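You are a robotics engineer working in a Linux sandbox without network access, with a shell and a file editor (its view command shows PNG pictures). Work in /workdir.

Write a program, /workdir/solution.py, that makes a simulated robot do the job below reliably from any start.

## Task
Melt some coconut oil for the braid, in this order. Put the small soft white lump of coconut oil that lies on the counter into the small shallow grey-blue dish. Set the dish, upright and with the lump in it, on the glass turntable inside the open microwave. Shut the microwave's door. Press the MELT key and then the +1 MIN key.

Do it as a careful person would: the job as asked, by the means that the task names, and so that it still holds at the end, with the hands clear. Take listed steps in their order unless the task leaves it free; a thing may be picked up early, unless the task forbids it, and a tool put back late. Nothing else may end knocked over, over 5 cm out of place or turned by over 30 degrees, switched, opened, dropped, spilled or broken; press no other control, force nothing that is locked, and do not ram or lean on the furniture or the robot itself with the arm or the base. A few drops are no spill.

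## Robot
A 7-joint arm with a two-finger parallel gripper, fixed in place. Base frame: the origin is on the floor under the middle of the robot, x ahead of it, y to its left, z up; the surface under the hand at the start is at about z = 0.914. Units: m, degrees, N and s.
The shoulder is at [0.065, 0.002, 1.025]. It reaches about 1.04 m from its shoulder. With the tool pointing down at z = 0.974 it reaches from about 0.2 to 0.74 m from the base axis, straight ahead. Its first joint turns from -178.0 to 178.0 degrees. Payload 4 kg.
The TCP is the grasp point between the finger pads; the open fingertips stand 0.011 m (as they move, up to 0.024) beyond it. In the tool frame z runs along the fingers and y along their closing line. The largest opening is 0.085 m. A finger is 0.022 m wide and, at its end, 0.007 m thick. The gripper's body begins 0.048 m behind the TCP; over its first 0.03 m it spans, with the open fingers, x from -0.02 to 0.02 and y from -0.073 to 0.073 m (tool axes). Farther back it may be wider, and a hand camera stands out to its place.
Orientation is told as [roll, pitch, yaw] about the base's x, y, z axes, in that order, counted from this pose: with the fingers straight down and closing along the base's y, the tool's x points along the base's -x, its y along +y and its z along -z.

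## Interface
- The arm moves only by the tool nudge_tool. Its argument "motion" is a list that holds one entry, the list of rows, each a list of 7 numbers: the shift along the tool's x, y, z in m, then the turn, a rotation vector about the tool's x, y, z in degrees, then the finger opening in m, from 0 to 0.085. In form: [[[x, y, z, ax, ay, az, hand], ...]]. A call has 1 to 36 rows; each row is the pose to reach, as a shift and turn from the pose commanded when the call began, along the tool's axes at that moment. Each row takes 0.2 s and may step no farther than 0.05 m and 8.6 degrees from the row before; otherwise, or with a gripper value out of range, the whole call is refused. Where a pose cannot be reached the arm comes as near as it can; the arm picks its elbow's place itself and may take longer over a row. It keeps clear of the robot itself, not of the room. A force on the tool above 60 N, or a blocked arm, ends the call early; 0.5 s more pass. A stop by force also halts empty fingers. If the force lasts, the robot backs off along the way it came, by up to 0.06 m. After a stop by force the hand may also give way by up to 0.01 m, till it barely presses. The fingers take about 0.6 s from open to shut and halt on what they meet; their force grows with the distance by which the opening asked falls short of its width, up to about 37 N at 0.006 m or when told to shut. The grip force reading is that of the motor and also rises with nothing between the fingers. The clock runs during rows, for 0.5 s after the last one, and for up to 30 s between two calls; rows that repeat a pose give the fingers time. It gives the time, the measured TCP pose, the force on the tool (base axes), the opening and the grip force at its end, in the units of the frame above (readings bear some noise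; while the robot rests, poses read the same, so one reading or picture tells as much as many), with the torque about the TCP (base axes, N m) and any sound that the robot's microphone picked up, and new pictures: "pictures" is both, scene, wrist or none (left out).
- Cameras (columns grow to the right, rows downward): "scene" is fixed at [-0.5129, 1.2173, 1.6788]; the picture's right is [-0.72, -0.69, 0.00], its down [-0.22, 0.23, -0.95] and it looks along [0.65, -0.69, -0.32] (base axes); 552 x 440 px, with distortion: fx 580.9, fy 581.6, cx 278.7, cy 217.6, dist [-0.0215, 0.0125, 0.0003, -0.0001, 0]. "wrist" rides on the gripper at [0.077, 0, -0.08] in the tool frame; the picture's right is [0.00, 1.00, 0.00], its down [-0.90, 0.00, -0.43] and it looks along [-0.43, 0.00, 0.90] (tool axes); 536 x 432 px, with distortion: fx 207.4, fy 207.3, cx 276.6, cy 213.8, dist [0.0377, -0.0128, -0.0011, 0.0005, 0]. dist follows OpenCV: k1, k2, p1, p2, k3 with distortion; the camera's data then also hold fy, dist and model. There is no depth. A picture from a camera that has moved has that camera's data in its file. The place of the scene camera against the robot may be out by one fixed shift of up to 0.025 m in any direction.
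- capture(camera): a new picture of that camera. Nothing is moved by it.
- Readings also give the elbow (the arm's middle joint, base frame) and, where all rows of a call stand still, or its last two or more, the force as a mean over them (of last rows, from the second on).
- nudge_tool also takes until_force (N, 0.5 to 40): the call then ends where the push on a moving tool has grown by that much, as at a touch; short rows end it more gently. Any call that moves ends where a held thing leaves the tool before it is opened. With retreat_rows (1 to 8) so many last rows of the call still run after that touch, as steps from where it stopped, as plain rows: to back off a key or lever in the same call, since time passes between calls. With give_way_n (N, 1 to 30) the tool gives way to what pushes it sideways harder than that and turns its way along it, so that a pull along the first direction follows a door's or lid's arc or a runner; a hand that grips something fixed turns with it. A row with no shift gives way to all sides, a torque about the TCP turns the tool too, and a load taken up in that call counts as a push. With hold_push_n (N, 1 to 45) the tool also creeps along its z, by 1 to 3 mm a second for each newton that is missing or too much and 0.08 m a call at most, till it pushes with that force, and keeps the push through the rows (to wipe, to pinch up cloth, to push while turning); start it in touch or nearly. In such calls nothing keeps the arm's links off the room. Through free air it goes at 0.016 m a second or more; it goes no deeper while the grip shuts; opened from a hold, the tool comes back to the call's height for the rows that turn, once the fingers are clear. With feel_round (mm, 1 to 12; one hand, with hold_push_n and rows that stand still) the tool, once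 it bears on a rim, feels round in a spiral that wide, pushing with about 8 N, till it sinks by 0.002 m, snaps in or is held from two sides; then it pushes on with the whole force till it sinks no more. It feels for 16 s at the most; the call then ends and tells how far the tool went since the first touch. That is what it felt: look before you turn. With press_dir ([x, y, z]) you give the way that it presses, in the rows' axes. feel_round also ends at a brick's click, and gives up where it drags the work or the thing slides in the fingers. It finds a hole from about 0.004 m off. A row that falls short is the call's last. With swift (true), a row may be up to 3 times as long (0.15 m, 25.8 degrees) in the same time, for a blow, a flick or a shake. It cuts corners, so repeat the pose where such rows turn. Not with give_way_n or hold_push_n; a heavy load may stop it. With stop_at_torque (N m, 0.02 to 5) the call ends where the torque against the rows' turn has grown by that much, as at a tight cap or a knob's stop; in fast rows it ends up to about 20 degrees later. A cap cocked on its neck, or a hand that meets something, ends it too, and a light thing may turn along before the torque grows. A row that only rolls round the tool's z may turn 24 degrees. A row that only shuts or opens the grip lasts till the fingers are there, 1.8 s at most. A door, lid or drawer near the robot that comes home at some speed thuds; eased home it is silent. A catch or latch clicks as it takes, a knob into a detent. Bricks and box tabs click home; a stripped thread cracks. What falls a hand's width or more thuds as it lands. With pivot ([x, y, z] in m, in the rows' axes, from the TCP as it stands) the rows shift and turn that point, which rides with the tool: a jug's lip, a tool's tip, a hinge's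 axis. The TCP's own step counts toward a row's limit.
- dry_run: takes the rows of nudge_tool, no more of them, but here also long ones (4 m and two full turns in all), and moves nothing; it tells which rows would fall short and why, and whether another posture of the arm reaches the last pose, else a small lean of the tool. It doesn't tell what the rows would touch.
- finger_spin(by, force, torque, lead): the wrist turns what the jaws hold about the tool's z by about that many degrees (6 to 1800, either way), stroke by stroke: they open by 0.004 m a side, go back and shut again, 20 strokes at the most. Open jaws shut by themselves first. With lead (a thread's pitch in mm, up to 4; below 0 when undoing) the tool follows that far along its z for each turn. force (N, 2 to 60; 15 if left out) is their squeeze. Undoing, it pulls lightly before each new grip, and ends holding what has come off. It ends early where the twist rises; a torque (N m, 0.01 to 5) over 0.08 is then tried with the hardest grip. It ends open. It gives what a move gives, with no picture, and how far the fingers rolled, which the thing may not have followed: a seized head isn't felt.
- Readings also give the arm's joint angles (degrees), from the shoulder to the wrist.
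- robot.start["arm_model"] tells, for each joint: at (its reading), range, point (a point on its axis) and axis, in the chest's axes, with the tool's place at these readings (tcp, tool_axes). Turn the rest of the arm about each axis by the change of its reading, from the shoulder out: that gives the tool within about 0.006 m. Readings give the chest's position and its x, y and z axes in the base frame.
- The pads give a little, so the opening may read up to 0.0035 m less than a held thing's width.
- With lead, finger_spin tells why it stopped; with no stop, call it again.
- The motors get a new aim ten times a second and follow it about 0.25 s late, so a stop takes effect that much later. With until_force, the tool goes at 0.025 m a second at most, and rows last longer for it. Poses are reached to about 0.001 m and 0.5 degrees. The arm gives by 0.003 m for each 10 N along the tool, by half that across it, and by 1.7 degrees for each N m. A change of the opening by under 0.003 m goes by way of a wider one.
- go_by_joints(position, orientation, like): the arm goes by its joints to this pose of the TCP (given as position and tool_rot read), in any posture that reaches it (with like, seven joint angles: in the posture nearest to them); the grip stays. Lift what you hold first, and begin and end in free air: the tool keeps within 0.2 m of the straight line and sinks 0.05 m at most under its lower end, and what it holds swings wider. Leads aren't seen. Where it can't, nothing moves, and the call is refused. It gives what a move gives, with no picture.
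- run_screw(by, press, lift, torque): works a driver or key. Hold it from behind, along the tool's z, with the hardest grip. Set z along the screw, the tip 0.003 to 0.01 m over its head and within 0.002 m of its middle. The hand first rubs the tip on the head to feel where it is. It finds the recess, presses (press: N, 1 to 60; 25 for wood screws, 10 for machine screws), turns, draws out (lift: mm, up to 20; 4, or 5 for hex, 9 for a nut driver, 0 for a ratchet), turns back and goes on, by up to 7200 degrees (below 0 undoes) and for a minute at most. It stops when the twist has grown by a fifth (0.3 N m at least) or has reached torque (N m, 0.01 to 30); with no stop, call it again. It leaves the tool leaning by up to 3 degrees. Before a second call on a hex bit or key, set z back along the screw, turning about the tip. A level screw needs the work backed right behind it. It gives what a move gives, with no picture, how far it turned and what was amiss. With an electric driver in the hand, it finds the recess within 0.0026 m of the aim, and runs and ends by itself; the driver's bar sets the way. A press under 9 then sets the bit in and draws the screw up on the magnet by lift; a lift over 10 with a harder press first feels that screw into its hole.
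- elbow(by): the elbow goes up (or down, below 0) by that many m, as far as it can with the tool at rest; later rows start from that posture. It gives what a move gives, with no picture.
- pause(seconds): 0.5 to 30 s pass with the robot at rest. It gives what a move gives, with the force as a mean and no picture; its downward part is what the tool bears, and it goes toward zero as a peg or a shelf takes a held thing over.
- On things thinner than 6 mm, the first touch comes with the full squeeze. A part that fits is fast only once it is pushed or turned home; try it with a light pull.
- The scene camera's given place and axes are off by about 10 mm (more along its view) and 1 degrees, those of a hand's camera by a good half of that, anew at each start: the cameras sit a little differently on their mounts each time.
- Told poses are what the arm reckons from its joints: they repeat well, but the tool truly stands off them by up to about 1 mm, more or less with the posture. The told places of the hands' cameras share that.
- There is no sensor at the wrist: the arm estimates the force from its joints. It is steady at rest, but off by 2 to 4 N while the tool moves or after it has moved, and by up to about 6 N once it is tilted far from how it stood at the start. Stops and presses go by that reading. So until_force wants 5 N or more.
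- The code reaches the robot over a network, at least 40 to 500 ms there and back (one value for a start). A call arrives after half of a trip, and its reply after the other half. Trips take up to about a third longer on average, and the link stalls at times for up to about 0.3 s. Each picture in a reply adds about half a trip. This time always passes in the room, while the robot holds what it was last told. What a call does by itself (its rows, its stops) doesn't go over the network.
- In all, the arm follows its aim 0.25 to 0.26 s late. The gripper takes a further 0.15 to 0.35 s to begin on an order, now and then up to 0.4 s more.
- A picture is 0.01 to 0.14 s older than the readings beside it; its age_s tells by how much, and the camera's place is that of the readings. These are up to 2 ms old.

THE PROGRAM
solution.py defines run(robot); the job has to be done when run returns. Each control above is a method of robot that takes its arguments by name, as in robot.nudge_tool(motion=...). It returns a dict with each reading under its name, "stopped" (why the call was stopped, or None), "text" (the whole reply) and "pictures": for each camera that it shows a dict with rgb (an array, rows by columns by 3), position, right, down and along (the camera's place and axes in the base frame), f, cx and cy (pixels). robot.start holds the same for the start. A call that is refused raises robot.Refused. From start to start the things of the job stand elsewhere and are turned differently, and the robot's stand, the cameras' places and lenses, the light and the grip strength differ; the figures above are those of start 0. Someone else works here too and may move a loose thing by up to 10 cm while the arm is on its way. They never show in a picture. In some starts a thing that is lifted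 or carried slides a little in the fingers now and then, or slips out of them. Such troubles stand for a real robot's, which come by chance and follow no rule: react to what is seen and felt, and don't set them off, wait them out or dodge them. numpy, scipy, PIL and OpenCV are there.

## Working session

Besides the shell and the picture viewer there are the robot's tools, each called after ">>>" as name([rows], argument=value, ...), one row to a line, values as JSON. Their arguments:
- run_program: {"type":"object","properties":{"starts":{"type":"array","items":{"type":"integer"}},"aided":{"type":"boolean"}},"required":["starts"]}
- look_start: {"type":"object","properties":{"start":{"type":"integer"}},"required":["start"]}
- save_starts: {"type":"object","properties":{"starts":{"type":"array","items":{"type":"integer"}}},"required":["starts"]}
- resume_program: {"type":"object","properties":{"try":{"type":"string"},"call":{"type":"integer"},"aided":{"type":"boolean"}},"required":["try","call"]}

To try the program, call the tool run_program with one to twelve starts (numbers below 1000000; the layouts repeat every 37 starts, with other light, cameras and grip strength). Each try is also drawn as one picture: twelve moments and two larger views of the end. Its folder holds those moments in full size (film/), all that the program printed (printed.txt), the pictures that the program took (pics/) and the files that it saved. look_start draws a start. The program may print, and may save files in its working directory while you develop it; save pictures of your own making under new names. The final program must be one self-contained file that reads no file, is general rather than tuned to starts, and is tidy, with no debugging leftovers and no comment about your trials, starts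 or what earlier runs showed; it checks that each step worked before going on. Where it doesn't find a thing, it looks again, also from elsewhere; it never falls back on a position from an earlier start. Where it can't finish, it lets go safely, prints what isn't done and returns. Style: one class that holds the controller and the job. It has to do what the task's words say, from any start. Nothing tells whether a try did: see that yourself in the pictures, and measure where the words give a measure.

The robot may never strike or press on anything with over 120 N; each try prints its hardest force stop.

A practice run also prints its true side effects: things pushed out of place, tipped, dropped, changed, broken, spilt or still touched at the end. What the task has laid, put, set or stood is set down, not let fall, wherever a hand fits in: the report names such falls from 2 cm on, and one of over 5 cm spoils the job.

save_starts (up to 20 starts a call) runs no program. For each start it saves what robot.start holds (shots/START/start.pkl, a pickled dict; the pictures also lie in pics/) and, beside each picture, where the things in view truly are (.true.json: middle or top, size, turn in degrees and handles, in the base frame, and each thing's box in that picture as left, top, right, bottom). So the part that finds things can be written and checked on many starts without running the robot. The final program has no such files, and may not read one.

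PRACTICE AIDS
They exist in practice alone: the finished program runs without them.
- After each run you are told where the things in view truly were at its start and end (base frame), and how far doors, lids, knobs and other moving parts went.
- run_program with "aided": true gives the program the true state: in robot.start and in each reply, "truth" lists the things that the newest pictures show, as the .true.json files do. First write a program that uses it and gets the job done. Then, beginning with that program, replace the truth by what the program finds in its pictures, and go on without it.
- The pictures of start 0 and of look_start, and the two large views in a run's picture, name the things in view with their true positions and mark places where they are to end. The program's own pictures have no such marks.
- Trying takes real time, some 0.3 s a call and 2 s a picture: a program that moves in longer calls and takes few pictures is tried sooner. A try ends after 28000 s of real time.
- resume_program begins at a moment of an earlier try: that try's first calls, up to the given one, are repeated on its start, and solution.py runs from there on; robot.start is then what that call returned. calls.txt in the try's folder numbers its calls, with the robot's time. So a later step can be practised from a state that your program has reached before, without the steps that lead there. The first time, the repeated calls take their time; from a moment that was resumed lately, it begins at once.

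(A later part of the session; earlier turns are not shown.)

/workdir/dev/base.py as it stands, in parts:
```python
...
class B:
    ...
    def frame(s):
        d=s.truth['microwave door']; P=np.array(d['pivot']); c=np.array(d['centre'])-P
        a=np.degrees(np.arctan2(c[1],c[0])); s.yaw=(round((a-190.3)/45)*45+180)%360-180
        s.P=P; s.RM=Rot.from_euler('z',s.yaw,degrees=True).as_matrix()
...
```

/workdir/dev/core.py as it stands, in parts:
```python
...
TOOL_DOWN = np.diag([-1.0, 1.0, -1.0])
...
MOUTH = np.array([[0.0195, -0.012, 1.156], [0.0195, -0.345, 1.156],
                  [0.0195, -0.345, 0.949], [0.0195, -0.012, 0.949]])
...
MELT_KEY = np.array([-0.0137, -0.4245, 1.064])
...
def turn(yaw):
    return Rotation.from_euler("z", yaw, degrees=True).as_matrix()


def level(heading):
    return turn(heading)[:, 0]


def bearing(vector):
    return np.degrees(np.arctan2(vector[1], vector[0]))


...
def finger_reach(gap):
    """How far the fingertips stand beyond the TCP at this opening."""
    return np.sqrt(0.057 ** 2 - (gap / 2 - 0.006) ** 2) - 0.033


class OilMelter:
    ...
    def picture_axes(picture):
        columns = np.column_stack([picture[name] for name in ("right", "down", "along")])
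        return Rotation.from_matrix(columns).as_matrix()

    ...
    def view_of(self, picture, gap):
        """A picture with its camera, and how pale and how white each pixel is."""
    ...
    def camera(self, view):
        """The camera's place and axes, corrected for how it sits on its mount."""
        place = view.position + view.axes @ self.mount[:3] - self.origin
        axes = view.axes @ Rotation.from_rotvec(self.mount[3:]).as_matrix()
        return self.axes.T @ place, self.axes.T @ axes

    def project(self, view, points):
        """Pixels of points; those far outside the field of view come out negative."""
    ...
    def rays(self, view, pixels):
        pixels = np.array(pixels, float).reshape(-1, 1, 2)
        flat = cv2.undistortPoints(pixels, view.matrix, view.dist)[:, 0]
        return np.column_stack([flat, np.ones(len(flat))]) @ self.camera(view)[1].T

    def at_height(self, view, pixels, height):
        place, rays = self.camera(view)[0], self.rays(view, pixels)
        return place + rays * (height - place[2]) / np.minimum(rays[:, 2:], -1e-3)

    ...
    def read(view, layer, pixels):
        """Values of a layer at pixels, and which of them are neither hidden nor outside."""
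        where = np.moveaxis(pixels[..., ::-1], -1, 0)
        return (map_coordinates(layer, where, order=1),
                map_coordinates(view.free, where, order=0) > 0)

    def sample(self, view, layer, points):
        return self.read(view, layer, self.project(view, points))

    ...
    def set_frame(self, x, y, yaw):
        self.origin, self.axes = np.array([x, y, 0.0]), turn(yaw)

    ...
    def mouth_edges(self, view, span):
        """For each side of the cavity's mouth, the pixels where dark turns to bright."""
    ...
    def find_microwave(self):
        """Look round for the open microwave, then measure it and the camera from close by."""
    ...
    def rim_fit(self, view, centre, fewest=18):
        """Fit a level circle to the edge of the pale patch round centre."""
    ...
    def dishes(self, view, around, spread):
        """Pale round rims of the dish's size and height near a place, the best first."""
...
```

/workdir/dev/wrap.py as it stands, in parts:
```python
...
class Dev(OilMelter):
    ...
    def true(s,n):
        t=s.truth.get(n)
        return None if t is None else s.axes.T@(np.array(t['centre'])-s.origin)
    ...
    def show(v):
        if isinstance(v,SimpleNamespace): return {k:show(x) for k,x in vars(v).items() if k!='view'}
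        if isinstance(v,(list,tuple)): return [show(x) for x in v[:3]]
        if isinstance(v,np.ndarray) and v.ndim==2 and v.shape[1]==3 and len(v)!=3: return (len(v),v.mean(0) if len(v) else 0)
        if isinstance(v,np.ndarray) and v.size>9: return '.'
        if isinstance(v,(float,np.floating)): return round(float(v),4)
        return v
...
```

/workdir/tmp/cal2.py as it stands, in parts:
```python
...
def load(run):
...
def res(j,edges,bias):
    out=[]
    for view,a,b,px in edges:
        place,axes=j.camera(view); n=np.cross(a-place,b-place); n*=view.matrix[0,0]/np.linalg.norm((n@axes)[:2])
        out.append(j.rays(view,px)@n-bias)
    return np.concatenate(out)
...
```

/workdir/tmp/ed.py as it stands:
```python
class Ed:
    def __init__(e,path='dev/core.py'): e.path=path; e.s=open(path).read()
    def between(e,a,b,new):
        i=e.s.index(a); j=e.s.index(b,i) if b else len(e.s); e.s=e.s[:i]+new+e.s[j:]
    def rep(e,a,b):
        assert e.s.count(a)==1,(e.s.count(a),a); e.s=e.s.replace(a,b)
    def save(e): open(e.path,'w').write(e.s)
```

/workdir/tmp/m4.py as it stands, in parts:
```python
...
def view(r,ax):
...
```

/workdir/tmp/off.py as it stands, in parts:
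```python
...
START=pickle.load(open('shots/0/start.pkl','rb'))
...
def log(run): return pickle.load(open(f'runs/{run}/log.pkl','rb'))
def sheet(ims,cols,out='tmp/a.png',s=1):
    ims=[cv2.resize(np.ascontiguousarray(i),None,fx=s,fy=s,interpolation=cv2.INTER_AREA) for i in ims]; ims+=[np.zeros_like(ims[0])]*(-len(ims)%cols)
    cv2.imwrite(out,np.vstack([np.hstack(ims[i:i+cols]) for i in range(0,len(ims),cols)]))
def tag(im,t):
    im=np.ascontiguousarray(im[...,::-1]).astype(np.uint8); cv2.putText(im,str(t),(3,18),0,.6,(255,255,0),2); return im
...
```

```bash
cd /workdir && cat > tmp/cal5.py <<'EOF'
from cal2 import *
run=sys.argv[1]
L,E,j,views,P,yaw=load(run)
al0=sum([j.mouth_edges(v,3) for v in views],[])
st=np.r_[j.origin[:2],bearing(j.axes[:,0]),j.mount,0]
def fit(al,name,extra=False):
    def f(p):
        j.set_frame(*p[:3]); j.mount=p[3:9]
        if extra: j.origin=j.origin+[0,0,p[10]]; j.axes=j.axes@Rotation.from_rotvec([p[11],p[12],0]).as_matrix()
        return np.r_[res(j,al,p[9]),p[3:6]/.005,p[6:9]/.01,p[9]/.5]
    q=least_squares(f,np.r_[st,0,0,0] if extra else st,x_scale='jac',loss='soft_l1',f_scale=.7); p=q.x; f(p)
    err=1000*turn(-yaw)@(j.origin+j.axes@MELT_KEY-P-turn(yaw)@MELT_KEY)
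    e=[e for e in L if e['who'].endswith('confirm')][0]; v=j.view_of(e['picture'],e['reading']['finger_gap']); t=true(j,e,'melting dish')
    d=j.dishes(v,t-[0,0,.015],.03)
    print(name,f'rms {q.fun[:-7].std():.2f} bias {p[9]:.2f}',(p[3:9]*S).round(1),f'key {err.round(1)} dish {(1000*(d[0].place-t))[:2].round(1) if d else None}',p[10:])
fit(al0,'all'); fit(al0,'extra',True)
for i,v in enumerate(views): fit([e for e in al0 if e[0] is not v],f'no view {i}')
for k in range(4): fit([e for e in al0 if not np.allclose(e[1],MOUTH[k])],f'no edge {k}')
for e in L[:6]: p=e['picture']; r=e['reading']; T=Rotation.from_euler('xyz',r['tool_rot'],degrees=True).as_matrix()@TOOL_DOWN; print(T.T@(p['position']-np.array(r['position'])),Rotation.from_matrix(T.T@j.picture_axes(p)).as_euler('xyz',degrees=True),p['age_s'])
EOF
python3 tmp/cal5.py 023_start206
```

```text
all rms 0.51 bias -0.72 [-0.2 -6.9  3.1 -0.9 -0.1 -0.3] key [ 0.2  2.  -0. ] dish [7.4 3.9] []
extra rms 0.47 bias -0.50 [-2.  -7.   6.  -0.8 -0.   0.2] key [ 1.1  2.6 -3.2] dish [6.  3.5] [-0.0005  0.0066  0.009 ]
no view 0 rms 0.28 bias -0.79 [-1.6 -3.1  2.5 -0.3  0.1 -0.4] key [2.1 1.2 0. ] dish [5.9 3. ] []
no view 1 rms 0.39 bias -0.75 [ 0.3 -7.5  2.8 -1.1 -0.2 -0.2] key [-0.4  1.9  0. ] dish [7.8 3.9] []
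no view 2 rms 0.47 bias -0.53 [ 1.5 -5.7  6.7 -0.6 -0.3 -0.2] key [0.1 3.3 0. ] dish [7.7 1.9] []
no view 3 rms 0.40 bias -0.52 [ -1.9 -12.8  10.4  -0.8   0.3   0. ] key [ 8.4  5.4 -0. ] dish [8.2 6.4] []
no edge 0 rms 0.52 bias -0.38 [-0.7 -5.4  3.4 -0.6  0.  -0.5] key [1.  1.3 0. ] dish [6.7 3.5] []
no edge 1 rms 0.51 bias -0.51 [ 0.4 -7.7  5.5 -0.9 -0.2 -0.4] key [1.3 0.1 0. ] dish [7.6 3.5] []
no edge 2 rms 0.41 bias -0.43 [-1.4 -7.5  3.4 -1.   0.  -0.2] key [ 1.8  1.3 -0. ] dish [6.8 4.4] []
no edge 3 rms 0.45 bias -0.44 [ 3.3 -6.4  7.2 -0.7 -0.6 -0.3] key [0.7 3.8 0. ] dish [8.6 1.6] []
[ 0.0769  0.     -0.0802] [-25.496   -0.0253  89.9802] 0.031
[ 0.077   0.0002 -0.0801] [-25.5028  -0.0203  89.9551] 0.035
[ 0.0773  0.0002 -0.0802] [-25.4522   0.0095  90.0029] 0.051
[ 0.0767  0.0007 -0.0802] [-25.5074   0.0334  89.9954] 0.053
[ 0.0768 -0.0003 -0.0804] [-25.4521  -0.0303  89.971 ] 0.032
[ 0.0765 -0.     -0.0806] [-25.4804  -0.0273  89.9563] 0.038
```

```bash
cd /workdir && cat > tmp/cal6.py <<'EOF'
from cal2 import *
for run in sys.argv[1:]:
    L,E,j,views,P,yaw=load(run)
    j.set_frame(0,0,0); obs=[]
    for i,e in enumerate(L):
        v=j.view_of(e['picture'],e['reading']['finger_gap'])
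        for t in e['truth'] or []:
            if i==0 and not obs: print(t)
            if ('key' in t['name'] or 'lump' in t['name'] or t['name']=='melting dish') and 'box' in t:
                b=t['box']; b=b['wrist'] if isinstance(b,dict) else b
                obs.append((i,v,t['name'],np.array(t['centre']),np.array([(b[0]+b[2])/2,(b[1]+b[3])/2])))
    ks=[o for o in obs if 'key' in o[2] or 'lump' in o[2]]
    def f(p): j.mount=p; return np.concatenate([j.project(o[1],o[3])-o[4] for o in ks])
    q=least_squares(f,np.zeros(6),x_scale='jac',loss='cauchy'); r=f(q.x).reshape(-1,2); print(run,q.x*S)
    for i in sorted({o[0] for o in ks}):
        m=[k for k,o in enumerate(ks) if o[0]==i]; print(i,L[i]['who'].split('/')[-1],len(m),np.median(r[m],axis=0).round(1),end='; ')
EOF
python3 tmp/cal6.py 023_start206
```

```text
{'name': 'coconut oil lump', 'centre': [0.5, -0.05, 0.922], 'corners': [[0.491, -0.066, 0.924], [0.518, -0.054, 0.924], [0.509, -0.034, 0.924], [0.482, -0.046, 0.92]], 'top_z': 0.93}
{'name': 'melting dish', 'centre': [0.454, -0.2, 0.929], 'size': [0.085, 0.083, 0.03], 'yaw': 180.0, 'tilt': 0, 'foot_top_z': [0.914, 0.944]}
{'name': 'plate glass', 'top': [0.648, -0.775, 0.96], 'size': [0.172, 0.172], 'yaw': -180.0}
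{'name': 'microwave door', 'centre': [0.795, -0.436, 1.055], 'handles': [[0.768, -0.282, 1.18]], 'moves': 'turns', 'axis': [0.0, 0.0, -1.0], 'pivot': [0.827, -0.61, 0.0], 'now': 80.0, 'shut_open': [0.0, 100.0]}
{'name': 'melt key', 'centre': [0.403, -0.598, 1.064], 'handles': [[0.403, -0.596, 1.064]], 'moves': 'slides', 'axis': [0.0, -1.0, 0.0], 'now': -0.0, 'shut_open': [0.0, 0.002]}
{'name': 'one minute key', 'centre': [0.403, -0.598, 1.05], 'handles': [[0.403, -0.596, 1.05]], 'moves': 'slides', 'axis': [0.0, -1.0, 0.0], 'now': -0.0, 'shut_open': [0.0, 0.002]}Traceback (most recent call last):
  File "/workdir/tmp/cal6.py", line 14, in <module>
    q=least_squares(f,np.zeros(6),x_scale='jac',loss='cauchy'); r=f(q.x).reshape(-1,2); print(run,q.x*S)
    return func(*args, **kwargs)
    vector_fun = VectorFunction(
        fun_wrapped,
    ...<6 lines>...
        workers=workers
    )
    self._update_fun()
    ~~~~~~~~~~~~~~~~^^
    self.f = self.fun_wrapped(xp_copy(self.x))
             ~~~~~~~~~~~~~~~~^^^^^^^^^^^^^^^^^
    return np.atleast_1d(self.fun(x))
                         ~~~~~~~~^^^
    return self.f(x, *self.args, **self.kwargs)
           ~~~~~~^^^^^^^^^^^^^^^^^^^^^^^^^^^^^^
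  File "/workdir/tmp/cal6.py", line 13, in f
    def f(p): j.mount=p; return np.concatenate([j.project(o[1],o[3])-o[4] for o in ks])
                                ~~~~~~~~~~~~~~^^^^^^^^^^^^^^^^^^^^^^^^^^^^^^^^^^^^^^^^^
ValueError: need at least one array to concatenate
```

```bash
cd /workdir && cat > tmp/cal6.py <<'EOF'
from cal2 import *
for run in sys.argv[1:]:
    L,E,j,views,P,yaw=load(run)
    obs=[]; m0=j.mount.copy()
    for i,e in enumerate(L):
        v=j.view_of(e['picture'],e['reading']['finger_gap']); t=true(j,e,'melting dish')
        if t is None or t[2]>.93: continue
        d=j.dishes(v,t-[0,0,.015],.03)
        if not d:
            d=[x for x in [j.rim_fit(v,t+[0,0,.015])] if x]
        if d: obs.append((i,v,t+[0,0,.015],j.project(v,d[0].place+[0,0,.03]),d[0])); print(i,e['who'].split('/')[-1],(1000*(d[0].place-t))[:2].round(1),round(1000*d[0].radius,1),round(d[0].share,2),j.camera(v)[0].round(2),round(bearing(j.camera(v)[1][:,0])))
    def f(p): j.mount=p; return np.r_[np.concatenate([j.project(o[1],o[2])-o[3] for o in obs]),p[:3]/.01,p[3:]/.02]
    q=least_squares(f,np.zeros(6),x_scale='jac',loss='cauchy'); print(run,q.x*S); print(f(q.x)[:-6].reshape(-1,2).round(1).tolist())
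    j.set_frame(P[0],P[1],yaw)
    for v in views: print([np.round([r[:4].mean(),r[-4:].mean()],1).tolist() for r in [res(j,[x],0) for x in j.mouth_edges(v,8)]])
EOF
python3 tmp/cal6.py 023_start206
```

```text
1 find_microwave [-2.1  3. ] 44.3 0.68 [-0.35 -0.52  1.43] -39
5 search [2.5 3.2] 43.4 1.0 [-0.4  -0.46  1.32] 0
6 confirm [7.4 3.9] 42.0 1.0 [-0.41 -0.37  1.11] -26
7 search [2.5 3.5] 43.3 1.0 [-0.4  -0.46  1.32] 0
8 confirm [3.7 5.5] 41.9 0.74 [-0.56 -0.32  1.11] -6
10 confirm [7.9 3.9] 42.0 1.0 [-0.4  -0.37  1.11] -27
11 confirm [3.3 5.4] 41.8 0.81 [-0.55 -0.32  1.11] -7
13 pick_lump [1.3 6.8] 42.2 0.26 [-0.58 -0.25  1.06] 24
14 dish_below [3.8 6.9] 42.4 0.68 [-0.42 -0.29  1.06] 10
15 dish_below [3.7 7.4] 42.2 0.68 [-0.42 -0.29  1.06] 10
16 release_lump [3.6 7.2] 42.2 0.86 [-0.42 -0.31  1.07] 10
17 confirm [7.6 3.6] 42.0 1.0 [-0.41 -0.37  1.11] -27
18 take_dish [ 9.7 -3.7] 45.4 0.68 [-0.51 -0.43  1.1 ] -95
19 confirm [6.8 5. ] 42.5 1.0 [-0.4  -0.37  1.11] -27
20 take_dish [10.3 -3.5] 45.3 0.71 [-0.51 -0.43  1.1 ] -95
21 take_dish [ 6.9 -2.6] 45.9 0.33 [-0.45 -0.44  1.08] -95
023_start206 [-6.7119  1.1739  6.3859 -0.2342  0.6356 -0.5192]
[[0.5, 0.3], [-0.4, -0.6], [0.1, 0.0], [-0.4, -0.4], [-0.1, 0.3], [-0.4, 0.3], [0.6, 0.2], [0.2, 0.1], [-0.5, -1.2], [-0.4, -0.5], [-0.1, -0.8], [-0.3, -0.2], [-0.2, 4.2], [1.7, 1.2], [0.4, 4.4], [0.9, 4.6]]
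[[-0.7, -0.9], [0.1, -0.2], [0.7, 0.4], [-0.1, -0.5]]
[[1.9, 1.5], [0.6, -0.0], [-1.5, -1.9], [-1.0, -1.5]]
[[4.3, 2.8], [-0.0, -0.7], [-2.3, -2.6], [0.2, -0.2]]
[[-1.0, -1.0], [-1.8, -1.4], [0.5, 0.9], [1.2, 0.8]]
```

```bash
cd /workdir && cat runs/023_start206/pics/001_wrist.json | tr -d '\n ' | cut -c1-600; echo; cat > tmp/cal7.py <<'EOF'
from cal2 import *
def rimpts(j,view,d):
    spokes=np.array([level(a) for a in range(0,360,5)]); radii=np.arange(-.005,.005,.00025)+d.radius
    lines,seen=j.sample(view,np.sqrt(view.white+10),d.place+[0,0,.03]+radii[:,None]*spokes[:,None])
    dr=lines[:,:-8]-lines[:,8:]; ok=seen.all(1)&(dr.max(1)>1)
    return j.project(view,(d.place+[0,0,.03]+radii[4:-4][dr.argmax(1)][:,None]*spokes)[ok])
for run in sys.argv[1:]:
    L,E,j,views,P,yaw=load(run)
    al=sum([j.mouth_edges(v,3) for v in views],[]); obs=[]
    for i,e in enumerate(L):
        v=j.view_of(e['picture'],e['reading']['finger_gap']); t=true(j,e,'melting dish')
        if t is None or t[2]>.93: continue
        d=j.dishes(v,t-[0,0,.015],.03) or [x for x in [j.rim_fit(v,t+[0,0,.015])] if x]
        if d: obs.append((i,v,j.origin+j.axes@(t+[0,0,.015]),rimpts(j,v,d[0]),e))
    K=views[0].matrix.copy(); D=views[0].dist.copy()
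    def f(p,mode):
        j.set_frame(P[0],P[1],yaw); j.mount=p[:6]
        for v in views+[o[1] for o in obs]:
            v.matrix=K.copy(); v.dist=D.copy()
            if mode: v.matrix[0,0]*=1+p[7]; v.matrix[1,1]*=1+p[8]; v.matrix[:2,2]+=p[9:11]; v.dist=D+[*p[11:15],0]
        r=[res(j,[x],p[6]) for x in al]; j.set_frame(0,0,0)
        for i,v,t,px,e in obs:
            r.append((np.linalg.norm((j.at_height(v,px,t[2])-t)[:,:2],axis=1)-.0423)*207/np.linalg.norm(j.camera(v)[0]-t))
        return r
    for mode in (0,1):
        q=least_squares(lambda p:np.r_[np.concatenate(f(p,mode)),p[7:]*.01],np.zeros(15),x_scale='jac',loss='soft_l1',f_scale=.5)
        r=f(q.x,mode); print(run,mode,(q.x[:6]*S).round(1),q.x[6:].round(4)); print('  mouth',[round(float(np.sqrt((x**2).mean())),1) for x in r[:len(al)]],'dish',[(o[0],round(float(np.sqrt(np.median(x**2))),1)) for o,x in zip(obs,r[len(al):])])
EOF
python3 tmp/cal7.py 023_start206 023_start202
```

```text
{"position":[0.2924,-0.0539,1.2088],"right":[0.0072,1.0,0.0003],"down":[0.9007,-0.0066,0.4345],"along":[0.4345,-0.0029,-0.9007],"f":207.4,"cx":276.6,"cy":213.8,"fy":207.3,"dist":[0.0377,-0.0128,-0.0011,0.0005,0],"model":"radial","age_s":0.023}

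023_start206 0 [-7.1  2.4  6.2  0.   0.8 -0.6] [-0.2508  0.      0.      0.      0.      0.      0.      0.      0.    ]
  mouth [1.4, 0.2, 1.6, 0.2, 1.3, 0.5, 0.8, 0.8, 3.4, 0.4, 1.9, 0.3, 0.7, 1.2, 1.0, 0.4] dish [(1, 0.5), (5, 0.5), (6, 0.2), (7, 0.5), (8, 0.5), (10, 0.3), (11, 0.3), (13, 0.4), (14, 1.5), (15, 0.9), (16, 1.1), (17, 0.2), (18, 3.6), (19, 1.5), (20, 3.7), (21, 4.4)]
023_start206 1 [-7.4  2.8  4.   0.4 -0.1 -0.8] [ 0.2147  0.0115  0.0067 -3.1692 -0.6543  0.0099 -0.0016 -0.0039 -0.0067]
  mouth [1.4, 0.2, 1.2, 0.2, 0.9, 0.5, 0.9, 0.7, 3.2, 0.4, 2.0, 0.4, 0.9, 1.3, 0.8, 0.3] dish [(1, 1.0), (5, 0.3), (6, 0.2), (7, 0.4), (8, 0.4), (10, 0.4), (11, 0.2), (13, 0.4), (14, 1.3), (15, 0.9), (16, 1.1), (17, 0.3), (18, 3.4), (19, 1.6), (20, 3.4), (21, 3.7)]
023_start202 0 [-2.9 -2.8 -0.5  0.1 -0.1  0.2] [-0.1545  0.      0.      0.      0.      0.      0.      0.      0.    ]
  mouth [0.4, 0.4, 0.2, 0.5, 0.2, 0.6, 0.1, 0.4, 0.1, 0.3, 0.3, 0.9, 0.1, 0.5, 0.3, 0.5] dish [(0, 0.6), (4, 0.6), (5, 0.4), (6, 0.6), (7, 0.6), (10, 0.8), (11, 0.5), (12, 0.4), (13, 1.4), (14, 0.4)]
023_start202 1 [-2.8 -3.   1.1 -0.3 -1.   0.2] [-0.3791 -0.0083 -0.0045 -3.2476  1.1271  0.0105 -0.0156  0.0083 -0.0027]
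  mouth [0.4, 0.2, 0.1, 0.2, 0.5, 0.6, 0.3, 0.3, 0.5, 0.2, 0.2, 0.2, 0.1, 0.5, 0.3, 0.3] dish [(0, 0.5), (4, 0.5), (5, 0.4), (6, 0.6), (7, 0.4), (10, 0.7), (11, 0.5), (12, 0.4), (13, 1.1), (14, 0.3)]
```

```bash
cd /workdir && cat > tmp/fing.py <<'EOF'
from off import *
L=log('023_start206'); ims=[]
for i in (0,2,3,4,6,8,13,14,18,20,21,22):
    im=np.clip(255*(L[i]['picture']['rgb']/255.)**.6,0,255).astype(np.uint8)
    c=cv2.resize(im[225:315,165:395],None,fx=1.9,fy=1.9,interpolation=cv2.INTER_CUBIC)
    for y in range(0,171,19): cv2.line(c,(0,y),(436,y),(0,255,255),1) if y==57 else None
    ims.append(tag(c,f"{i} {L[i]['reading']['finger_gap']}"))
sheet(ims,3)
for i in (0,1,2,3,4,5,6,8,13,14,18,20,21,22): print(i,L[i]['reading']['joint angles'],L[i]['picture']['age_s'])
EOF
python3 tmp/fing.py
```

```text
0 [0.3, -30.1, 0.0, 104.3, 0.6, 45.8, -0.3] 0.031
1 [-21.3, -29.5, 13.7, 103.3, 12.6, 46.0, -6.3] 0.035
2 [11.4, -6.7, 19.4, 121.7, 92.4, 49.7, -109.8] 0.051
3 [1.1, 32.5, 23.4, 90.1, 79.9, 46.3, -64.6] 0.053
4 [-82.7, 19.1, -48.6, 78.2, 24.0, 38.5, 92.0] 0.032
5 [-108.4, -12.7, -32.8, 94.8, -39.9, 86.7, 74.2] 0.038
6 [-154.4, -25.0, -100.2, 97.0, -24.8, 79.5, 31.2] 0.027
8 [-132.0, -32.2, -89.8, 96.8, -32.5, 84.2, 39.5] 0.034
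13 [-148.9, -38.7, -106.9, 87.9, -37.3, 81.3, 67.5] 0.046
14 [-167.9, -38.6, -106.2, 88.5, -37.3, 81.1, 74.4] 0.041
18 [-3.4, 37.5, -36.2, 116.0, -112.9, -100.3, 6.3] 0.028
20 [-3.6, 38.7, -37.0, 114.7, -112.6, -101.5, 5.5] 0.05
21 [-10.5, 38.6, -35.3, 120.8, -106.3, -95.6, 4.3] 0.021
22 [-34.5, 53.5, -19.6, 74.4, -74.6, -65.7, 58.8] 0.031
```

View /workdir/tmp/a.png

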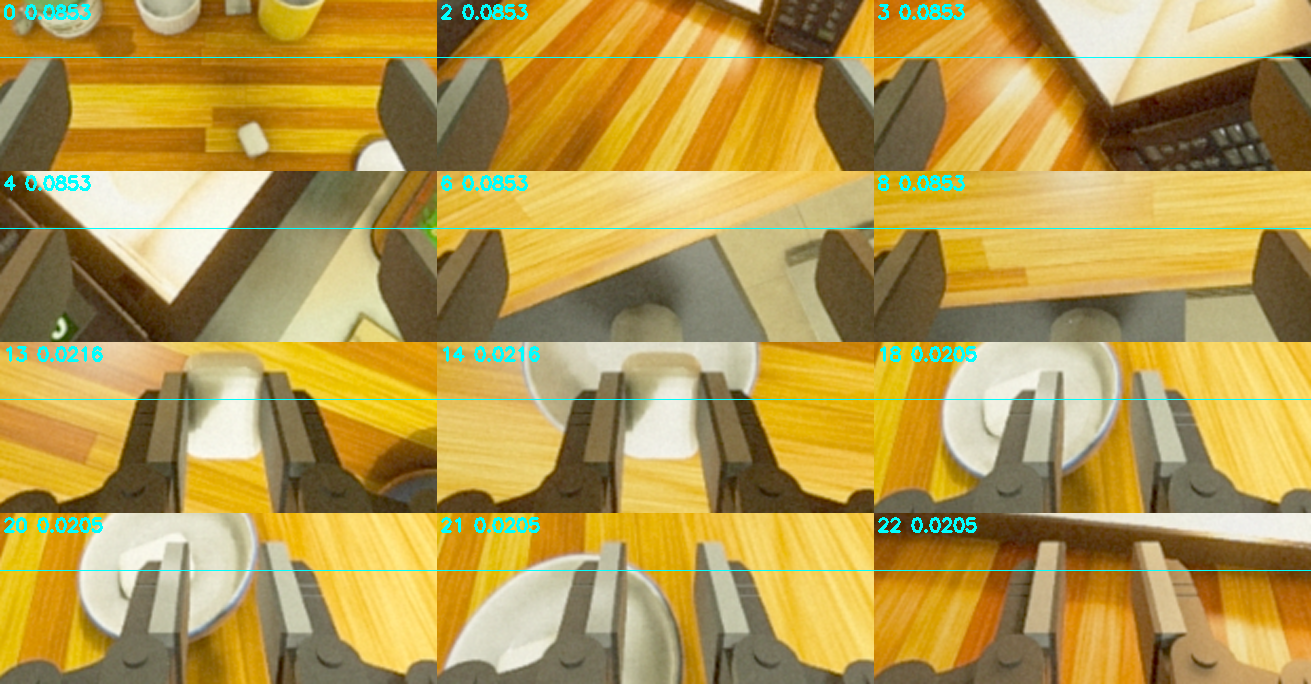

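```bash
cd /workdir && cat > tmp/cal8.py <<'EOF'
from cal2 import *
import copy
AM=START['arm_model']; 
def chain(q):
    R=np.eye(3); t=np.zeros(3); out=[]
    for jn,a in zip(AM['joints'],q):
        ax=R@np.array(jn['axis']); pt=R@np.array(jn['point'])+t; out.append((ax,pt+[0,0,1.0248]))
        Q=Rotation.from_rotvec(ax*(a-jn['at']),degrees=True).as_matrix(); R=Q@R; t=Q@(t-pt)+pt
    return out
def shifted(v,off):
    w=sum(a*o for (a,p),o in zip(v.chain,off)); d=sum(np.cross(a,v.p0-p)*o for (a,p),o in zip(v.chain,off))
    v.position=v.p0+d; v.axes=Rotation.from_rotvec(w).as_matrix()@v.a0
def tcp_err(e,off):
    return sum(np.cross(a,np.array(e['reading']['position'])-p)*o for (a,p),o in zip(chain(e['reading']['joint angles']),off))
def rimpts(j,view,d):
    spokes=np.array([level(a) for a in range(0,360,5)]); radii=np.arange(-.005,.005,.00025)+d.radius
    lines,seen=j.sample(view,np.sqrt(view.white+10),d.place+[0,0,.03]+radii[:,None]*spokes[:,None])
    dr=lines[:,:-8]-lines[:,8:]; ok=seen.all(1)&(dr.max(1)>1)
    return j.project(view,(d.place+[0,0,.03]+radii[4:-4][dr.argmax(1)][:,None]*spokes)[ok])
def study(run):
    L,E,j,views,P,yaw=load(run)
    al=sum([j.mouth_edges(v,3) for v in views],[])[(2 if 'start30' in run else 0):]; obs=[]
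    for i,e in enumerate(L):
        v=j.view_of(e['picture'],e['reading']['finger_gap']); t=true(j,e,'melting dish')
        if t is None or t[2]>.93: continue
        d=j.dishes(v,t-[0,0,.015],.03) or [x for x in [j.rim_fit(v,t+[0,0,.015])] if x]
        if d: obs.append((i,v,j.origin+j.axes@(t+[0,0,.015]),rimpts(j,v,d[0]),e))
    V=list(zip(views,E))+[(o[1],o[4]) for o in obs]
    for v,e in V: v.chain=chain(e['reading']['joint angles']); v.p0=v.position; v.a0=v.axes
    def f(p,mode):
        j.set_frame(P[0],P[1],yaw); j.mount=p[:6]
        for v,e in V: shifted(v,p[7:]*mode)
        r=[res(j,[x],p[6]) for x in al]; j.set_frame(0,0,0)
        for i,v,t,px,e in obs:
            r.append((np.linalg.norm((j.at_height(v,px,t[2])-t)[:,:2],axis=1)-.0423)*207/np.linalg.norm(j.camera(v)[0]-t))
        return r
    s=run
    for mode in (0,1):
        q=least_squares(lambda p:np.r_[np.concatenate(f(p,mode)),p[7:]/.003],np.zeros(14),x_scale='jac',loss='soft_l1',f_scale=.5)
        r=f(q.x,mode); s+=' %.2f'%np.mean([np.sqrt(np.median(x**2)) for x in r])
    pick=[e for e in L if e['who'].endswith('pick_lump')][0]; key=[e for e in L if 'read_display' in e['who']][0]; tk=[e for e in L if e['who'].endswith('take_dish')][-1]
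    print(s,np.degrees(q.x[7:]).round(2),'pick',(1000*tcp_err(pick,q.x[7:])).round(1),'pinch',(1000*tcp_err(tk,q.x[7:])).round(1),'key',(1000*tcp_err(key,q.x[7:])).round(1))
if __name__=='__main__':
    for run in [r[5:] for p in sys.argv[1:] for r in sorted(glob.glob(f'runs/{p}*'))]: study(run)
EOF
python3 -c "
import pickle;s=pickle.load(open('shots/0/start.pkl','rb'));print(str(s['arm_model'])[:500])"; python3 tmp/cal8.py 023 021 019
```

```text
{'at': [106.66, -27.71, 70.01, 92.9, 26.04, 96.56, 144.25], 'range': [[-175.0, 175.0], [-126.0, 126.0], [-175.0, 175.0], [2.0, 145.0], [-175.0, 175.0], [-117.0, 117.0], [-175.0, 175.0]], 'point': [[0.06, 0.0, -0.1284], [0.0651, 0.0015, 0.0], [0.0993, -0.0904, 0.1862], [0.1237, -0.1796, 0.3753], [0.2881, -0.0541, 0.4018], [0.3733, 0.0076, 0.4139], [0.3731, 0.0079, 0.2465]], 'axis': [[0.0, 0.0, 1.0], [-0.958, -0.2867, 0.0], [-0.1333, 0.4455, -0.8853], [-0.566, 0.699, 0.437], [-0.8058, -0.5811, -0.Traceback (most recent call last):
  File "/workdir/tmp/cal8.py", line 44, in <module>
    for run in [r[5:] for p in sys.argv[1:] for r in sorted(glob.glob(f'runs/{p}*'))]: study(run)
                                                                                       ~~~~~^^^^^
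  File "/workdir/tmp/cal8.py", line 29, in study
    for v,e in V: v.chain=chain(e['reading']['joint angles']); v.p0=v.position; v.a0=v.axes
                          ~~~~~^^^^^^^^^^^^^^^^^^^^^^^^^^^^^^
  File "/workdir/tmp/cal8.py", line 6, in chain
    for jn,a in zip(AM['joints'],q):
                    ~~^^^^^^^^^^
KeyError: 'joints'
```

```bash
cd /workdir && python3 - <<'EOF'
s=open('tmp/cal8.py').read()
s=s.replace("for jn,a in zip(AM['joints'],q):","for jn,a in zip([dict(axis=x,point=p,at=t) for x,p,t in zip(AM['axis'],AM['point'],AM['at'])],q):")
open('tmp/cal8.py','w').write(s)
EOF
python3 tmp/cal8.py 023 021 019
```

```text
023_start202 0.45 0.25 [ 0.02  0.16  0.02 -0.1   0.14  0.01 -0.01] pick [ 1.   0.1 -0.5] pinch [ 1.   0.7 -0.5] key [ 1.1  0.6 -0.6]
023_start206 1.12 0.24 [ 0.33  0.18  0.14 -0.24  0.05  0.35 -0.  ] pick [0.3 2.6 2.6] pinch [ 2.6  2.2 -2.4] key [ 4.2  0.8 -1.8]
021_start106 0.43 0.31 [-0.09  0.01 -0.14 -0.04 -0.07  0.06 -0.  ] pick [-0.5  0.6  0. ] pinch [-0.4  0.3 -0.8] key [ 0.1  0.3 -0.8]
021_start114 0.29 0.27 [-0.06 -0.02 -0.06 -0.01 -0.    0.   -0.  ] pick [0.  0.  0.3] pinch [ 0.   0.  -0.2] key [ 0.  -0.  -0.1]
021_start115 0.51 0.27 [-0.1   0.01 -0.14 -0.16 -0.02  0.12  0.  ] pick [0.5 0.3 0.9] pinch [ 1.  1. -1.] key [ 1.4 -0.1 -0.5]
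021_start118 0.37 0.34 [ 0.03  0.14  0.02 -0.16 -0.01  0.11 -0.  ] pick [ 0.5  0.1 -0.1] pinch [ 1.   0.3 -1.2] key [ 1.1 -0.1 -1.1]
021_start119 0.49 0.27 [ 0.17  0.08  0.04 -0.08 -0.03  0.12  0.  ] pick [-1.1 -0.2 -0.5] pinch [-1.3  1.2 -1. ] key [-1.   1.9 -1. ]
021_start120 0.43 0.35 [-0.04  0.14  0.   -0.09 -0.06  0.06 -0.  ] pick [ 0.2  0.  -0.3] pinch [ 0.3 -0.3 -1.3] key [ 0.3 -0.2 -1.2]
021_start122 0.41 0.26 [-0.09  0.11 -0.06 -0.14 -0.    0.08  0.01] pick [ 0.5  0.4 -0.1] pinch [ 0.3  0.9 -0.9] key [ 0.8  0.5 -0.6]
021_start123 0.43 0.36 [ 0.05  0.05 -0.02 -0.05  0.    0.06  0.  ] pick [-0.1  0.3  0. ] pinch [ 0.1  0.8 -0.5] key [ 0.6  0.9 -0.5]
019_start11 0.58 0.22 [ 0.08  0.19 -0.04 -0.17  0.03  0.05 -0.  ] pick [-0.3  1.1 -0.4] pinch [ 0.   1.8 -1. ] key [ 1.1  2.  -0.7]
019_start12 0.41 0.28 [-0.12 -0.01 -0.01 -0.    0.02 -0.02 -0.  ] pick [ 0.7 -0.6  0.1] pinch [ 0.2 -0.7  0.1] key [-0.2 -1.2  0.2]
019_start16 0.40 0.32 [-0.14 -0.03 -0.11  0.03 -0.05  0.   -0.  ] pick [-0.2 -0.3  0.3] pinch [-0.3 -0.7 -0.1] key [-0.4 -0.6 -0.3]
019_start21 0.29 0.25 [-0.05  0.03 -0.03 -0.   -0.    0.02  0.01] pick [-0.1 -0.1  0.1] pinch [-0.1 -0.1 -0.3] key [-0.2 -0.2 -0.4]
019_start27 0.41 0.27 [ 0.1   0.07  0.07 -0.07 -0.08  0.02 -0.  ] pick [ 0.3  0.7 -0.4] pinch [ 0.2  0.3 -0.7] key [ 0.6  0.2 -0.7]
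019_start30 0.25 0.19 [ 0.    0.02 -0.    0.05  0.02 -0.03  0.01] pick [-0.2 -0.1 -0.4] pinch [-0.1 -0.2 -0.1] key [-0.2 -0.1 -0.2]
019_start32 0.40 0.27 [ 0.08  0.01 -0.04  0.01 -0.01  0.02  0.  ] pick [-0.8  0.4 -0.1] pinch [-0.5  0.5 -0.3] key [ 0.1  1.  -0.4]
019_start35 0.45 0.28 [-0.04  0.08 -0.06  0.01 -0.05  0.02  0.  ] pick [-0.3  0.2 -0.7] pinch [-0.3 -0.1 -0.9] key [-0.1 -0.1 -1.3]
019_start4 0.32 0.22 [-0.02  0.01  0.02 -0.07  0.01  0.05 -0.  ] pick [ 0.3 -0.4  0.3] pinch [ 0.5  0.1 -0.2] key [ 0.3 -0.3  0.1]
019_start5 0.38 0.32 [-0.11  0.09 -0.08 -0.07  0.02  0.04 -0.  ] pick [0.4 0.1 0.8] pinch [ 0.5  0.1 -0.6] key [ 0.5 -0.  -0.7]
019_start8 0.46 0.23 [ 0.03  0.05  0.09 -0.16  0.02 -0.01  0.  ] pick [ 0.7  0.9 -0.1] pinch [0.5 0.6 0.1] key [0.7 0.1 0.5]
019_start9 0.48 0.34 [ 0.03  0.15  0.12 -0.09 -0.02  0.06 -0.  ] pick [ 0.5 -0.2 -0.7] pinch [ 0.4 -0.4 -1.3] key [ 0.4 -0.4 -1.1]
```

```bash
cd /workdir && python3 - <<'EOF'
s=open('tmp/cal8.py').read()
s=s.replace("    print(s,np.degrees","    TRUE[run]=dict(mount=q.x[:6],off=q.x[7:],P=P,yaw=yaw)\n    print(run,(q.x[:6]*S).round(1)); 0 and print(s,np.degrees").replace("def study(run):","TRUE={}\ndef study(run):")
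s+="    pickle.dump(TRUE,open('tmp/true_mounts.pkl','wb'))\n"
open('tmp/cal9.py','w').write(s)
EOF
python3 tmp/cal9.py 023 021 019 | head -3; cat > tmp/fing2.py <<'EOF'
from cal2 import *
T=pickle.load(open('tmp/true_mounts.pkl','rb')); ims=[]
for run in ['023_start206','021_start106','019_start30','021_start120']:
    L,E,j,views,P,yaw=load(run); j.mount=T[run]['mount']; j.set_frame(0,0,0)
    e=E[1]; v=views[1]; k=7
    im=np.clip(255*(e['picture']['rgb']/255.)**.7,0,255).astype(np.uint8)[...,::-1]
    im=cv2.resize(im,None,fx=k,fy=k,interpolation=cv2.INTER_CUBIC); h=e['reading']['finger_gap']/2; tip=finger_reach(2*h)
    for s in (-1,1):
        pts=np.array([(.011,s*(h+.007),tip),(.011,s*h,tip),(-.011,s*h,tip),(-.011,s*h,tip-.03)])
        w=v.position+((pts-j.lens)@j.lens_axes)@v.axes.T
        px=j.project(v,w); c=im.copy(); cv2.polylines(c,[((px+.5)*k).astype(np.int32)],False,(255,255,0),1)
        x,y=(px[1]*k).astype(int); x+=s*20; ims.append(np.ascontiguousarray(c[y-50:y+400,x-160:x+160]))
sheet(ims,4)
EOF
python3 tmp/fing2.py
```

```text
023_start202 [-3.8 -2.3  0.1  0.2  0.   0.2]
023_start206 [-4.7  1.3  7.5 -0.1  0.6 -0.3]
021_start106 [-5.9 -3.  13.3  0.   0.2 -0.3]
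```

View /workdir/tmp/a.png

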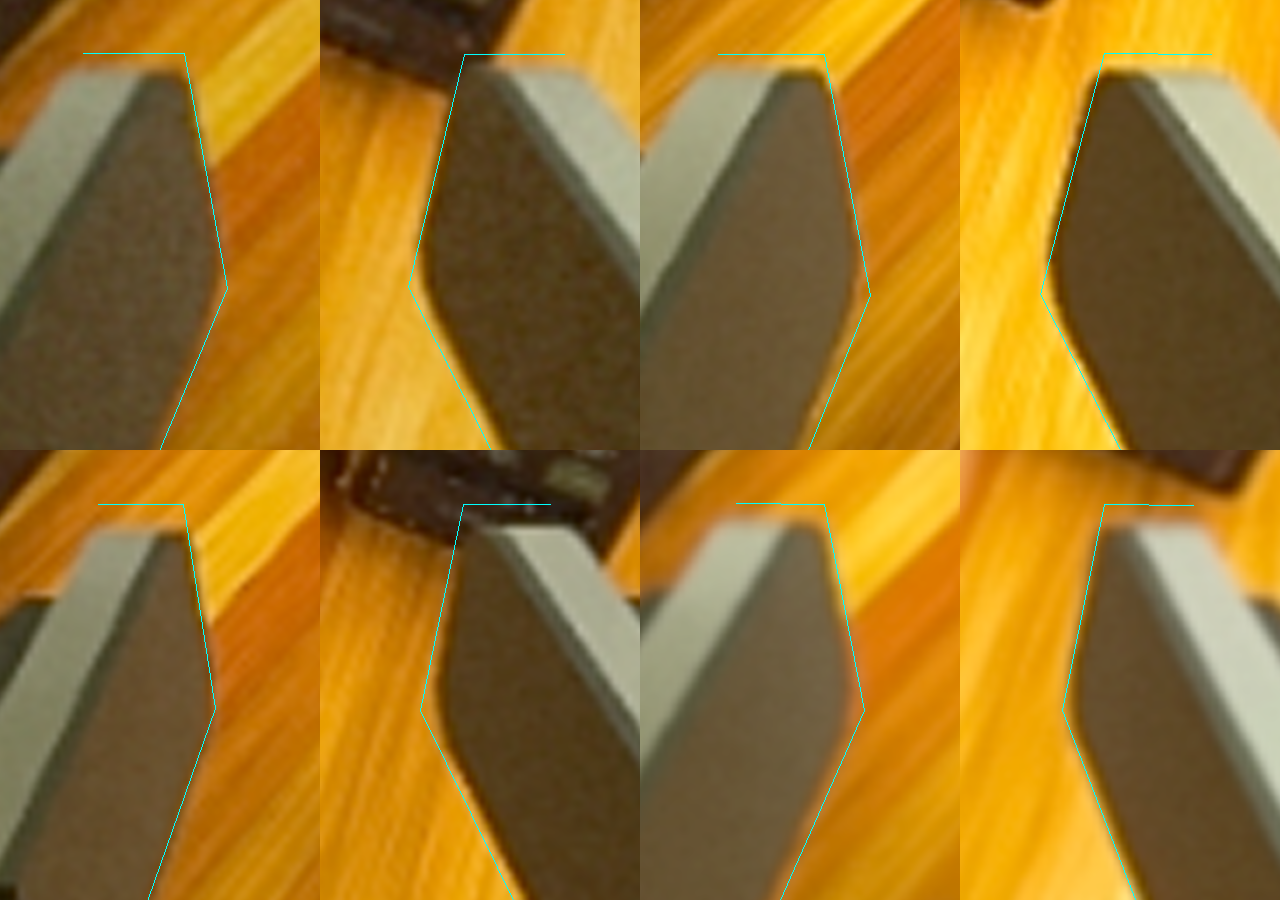

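```bash
cd /workdir && cat > tmp/p3.py <<'EOF'
from ed import Ed
e=Ed()
e.rep('''WRIST_DOWN, WRIST_UP = 1, -1
''','''PAD_OUTLINE = np.array([[0.0105, 0.0495, 0.0095], [0.0105, 0.0425, 0.0095],
                        [-0.0105, 0.0425, 0.0095], [-0.0105, 0.0425, -0.015]])
WRIST_DOWN, WRIST_UP = 1, -1
''')
e.between('''    def mouth_edges(self, view, span):''','''    def find_microwave(self):''','''    def edges(self, view, layer, sides, span):
        """For each straight side that shows, the pixels where dark turns to bright across it."""
        offsets = np.arange(-span - 3, span + 3.1, 0.25)
        edges = []
        for start, end in sides:
            points = start + np.linspace(0.12, 0.88, 24)[:, None] * (end - start)
            pixels = self.project(view, points)
            along = self.project(view, points + 0.01 * (end - start)) - pixels
            inward = along[:, ::-1] * [-1, 1] / (np.linalg.norm(along, axis=1)[:, None] + 1e-9)
            lines, seen = self.read(view, layer,
                                    pixels[:, None] + offsets[:, None] * inward[:, None])
            found = []
            for pixel, normal, line, clear in zip(pixels, inward, lines, seen):
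                at = 12 + np.argmax((line[8:] - line[:-8])[8:-8])
                rise = np.maximum.accumulate(line[at - 12:at + 13])
                if clear[at - 12:at + 13].all() and rise[-1] - rise[0] > 0.35 * layer.max():
                    middle = np.interp((rise[0] + rise[-1]) / 2, rise, offsets[at - 12:at + 13])
                    found.append(pixel + middle * normal)
            if len(found) > 5:
                edges.append((view, start, end, np.array(found)))
        return edges

    def off_edge(self, view, start, end, pixels):
        """How far, in pixels, found points lie from where a straight side should show."""
        place, axes = self.camera(view)
        normal = np.cross(start - place, end - place)
        normal *= view.matrix[0, 0] / np.linalg.norm((normal @ axes)[:2])
        return self.rays(view, pixels) @ normal

    def mouth_edges(self, view, span):
        """The sides of the cavity's mouth; from far to the right the panel hides one of them."""
        sides = list(zip(MOUTH, np.roll(MOUTH, -1, axis=0)))
        if bearing(MOUTH[1] - self.camera(view)[0]) > 30:
            del sides[1]
        return self.edges(view, view.rgb[..., 1], sides, span)

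    def pad_edges(self, views, span):
        """The outline of the open pads, with the camera placed in the tool frame."""
        hand = SimpleNamespace(position=self.lens, axes=self.lens_axes, matrix=views[0].matrix,
                               dist=views[0].dist, free=np.ones_like(views[0].free))
        sides = [side for outline in (PAD_OUTLINE, PAD_OUTLINE[::-1] * [1, -1, 1])
                 for side in zip(outline, outline[1:])]
        self.set_frame(0, 0, 0)
        return self.edges(hand, np.mean([view.rgb[..., 0] for view in views], axis=0), sides, span)

    def fit_microwave(self, views):
        """Fit the microwave's place and the camera's mount to the cavity's and the pads' edges."""
        def misfit(values):
            self.mount = values[3:9]
            self.set_frame(0, 0, 0)
            errors = [PAD_WEIGHT * self.off_edge(*edge) for edge in pads]
            self.set_frame(*values[:3])
            return np.concatenate([*(self.off_edge(*edge) - values[9] for edge in mouth), *errors,
                                   values[3:6] / 0.005, values[6:9] / 0.01, values[9:] / 0.5])

        values = np.r_[self.origin[:2], bearing(self.axes[:, 0]), self.mount, 0]
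        for span, scale in ((20, 3.0), (8, 1.0), (3, 0.7)):
            mouth = [edge for view in views for edge in self.mouth_edges(view, span)]
            pads = self.pad_edges(views, span)
            values = least_squares(misfit, values, loss="soft_l1", f_scale=scale, x_scale="jac").x
            errors = np.abs(misfit(values))
        return len(mouth) >= 3 * len(views) - 1 and np.median(errors) < 1.0

''')
e.rep('''OPEN = 0.085
''','''OPEN = 0.085
PAD_WEIGHT = 2
''')
e.save()
EOF
python3 tmp/p3.py && cat > tmp/fing3.py <<'EOF'
from cal2 import *
T=pickle.load(open('tmp/true_mounts.pkl','rb')); D=[]
for run in T:
    L,E,j,views,P,yaw=load(run); j.mount=T[run]['mount']
    ed=j.pad_edges(views,5); D.append((run,j,ed))
def geo(p): return np.array([[p[0],.0495,p[1]],[p[0],p[2],p[1]],[p[3],p[2],p[1]],[p[3],p[2],-.015]])
def f(p,show=False):
    O=geo(p); sides=[s for o in (O,O[::-1]*[1,-1,1]) for s in zip(o,o[1:])]; S0=[s for o in (PAD_OUTLINE,PAD_OUTLINE[::-1]*[1,-1,1]) for s in zip(o,o[1:])]; R=[]
    for run,j,ed in D:
        r=[j.off_edge(v,*sides[[np.allclose(a,x)and np.allclose(b,y) for x,y in S0].index(True)],px) for v,a,b,px in ed]
        if show: print(run,[f'{len(x)}:{np.median(x):.1f}/{x.std():.1f}' for x in r])
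        R+=r
    return np.r_[np.concatenate(R),(p[0]+p[3])/.0001]
q=least_squares(f,[.0105,.0095,.0425,-.0105],x_scale=.001,loss='soft_l1'); print(q.x*1000); f(q.x,True)
EOF
python3 tmp/fing3.py
```

```text
[ 9.0739 10.5513 42.4774 -9.9995]
023_start202 ['23:0.3/0.3', '24:0.3/0.1', '20:0.0/0.3', '11:-0.2/0.3']
023_start206 ['8:0.1/0.4', '13:0.1/0.5', '23:-0.5/0.1', '7:-0.4/0.3', '14:-0.1/0.0', '12:0.7/0.4']
021_start106 ['18:0.9/0.5', '24:0.3/0.1', '11:-0.6/0.3', '12:1.2/0.4']
021_start114 ['24:0.3/0.3', '24:0.2/0.1', '17:-0.2/0.2', '24:-0.2/0.3', '14:0.2/0.8']
021_start115 ['10:-0.3/0.4', '24:-0.1/0.2', '24:-0.3/0.1', '24:0.3/0.2', '24:0.9/0.3', '11:0.2/0.5']
021_start118 ['10:0.0/0.2', '24:0.2/0.1', '12:-0.5/0.2', '18:-0.8/0.2', '10:0.3/0.2']
021_start119 ['18:0.1/0.3', '24:0.2/0.1', '24:0.4/0.1', '12:-0.0/0.0', '11:-0.7/0.3']
021_start120 ['6:-0.5/0.1', '24:-0.1/0.2', '22:0.1/0.1', '23:-0.7/0.3', '20:-0.8/0.3', '14:0.1/0.5']
021_start122 ['24:1.1/0.3', '21:0.7/0.2', '24:-0.9/0.2', '18:-0.3/0.3', '14:0.9/0.4']
021_start123 ['24:-0.6/0.3', '23:-0.9/0.1', '16:0.9/0.2', '17:0.8/0.2', '9:-0.2/0.3']
019_start11 ['24:0.4/0.3', '21:-0.1/0.1', '24:-0.8/0.3', '19:-0.2/0.3', '17:1.0/0.2']
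019_start12 ['8:-0.9/0.1', '24:-0.5/0.2', '22:0.1/0.1', '13:-0.2/0.1']
019_start16 ['21:-0.1/0.2', '24:0.5/0.1', '13:0.0/0.2', '15:-0.4/0.3', '13:-0.2/0.5']
019_start21 ['21:0.1/0.2', '22:-0.0/0.1', '16:0.5/0.3', '15:0.3/0.1', '8:-0.3/0.5']
019_start27 ['21:0.3/0.2', '24:0.7/0.1', '24:-0.4/0.1', '12:-0.6/0.2', '14:-0.6/0.2']
019_start30 ['6:-1.4/0.2', '21:-0.5/0.2', '24:0.9/0.1', '22:0.2/0.1', '10:-1.2/0.4']
019_start32 ['24:0.3/0.2', '22:0.2/0.1', '22:0.1/0.3', '15:-0.2/0.2', '13:-0.1/0.3']
019_start35 ['24:0.6/0.3', '22:-0.0/0.1', '15:-0.7/0.2', '11:0.7/0.3']
019_start4 ['24:0.9/0.3', '24:0.5/0.1', '17:-0.8/0.1', '20:-0.3/0.3', '12:0.5/0.3']
019_start5 ['19:1.0/0.4', '23:0.2/0.1', '6:-0.6/0.1', '10:1.3/0.4']
019_start8 ['12:0.2/0.2', '22:0.1/0.1', '24:-0.3/0.3', '10:-0.2/0.1', '13:0.0/0.4']
019_start9 ['11:-0.8/0.4', '24:-0.0/0.2', '24:0.2/0.1', '24:-1.2/0.2', '19:-1.1/0.2', '12:0.2/0.3']
```

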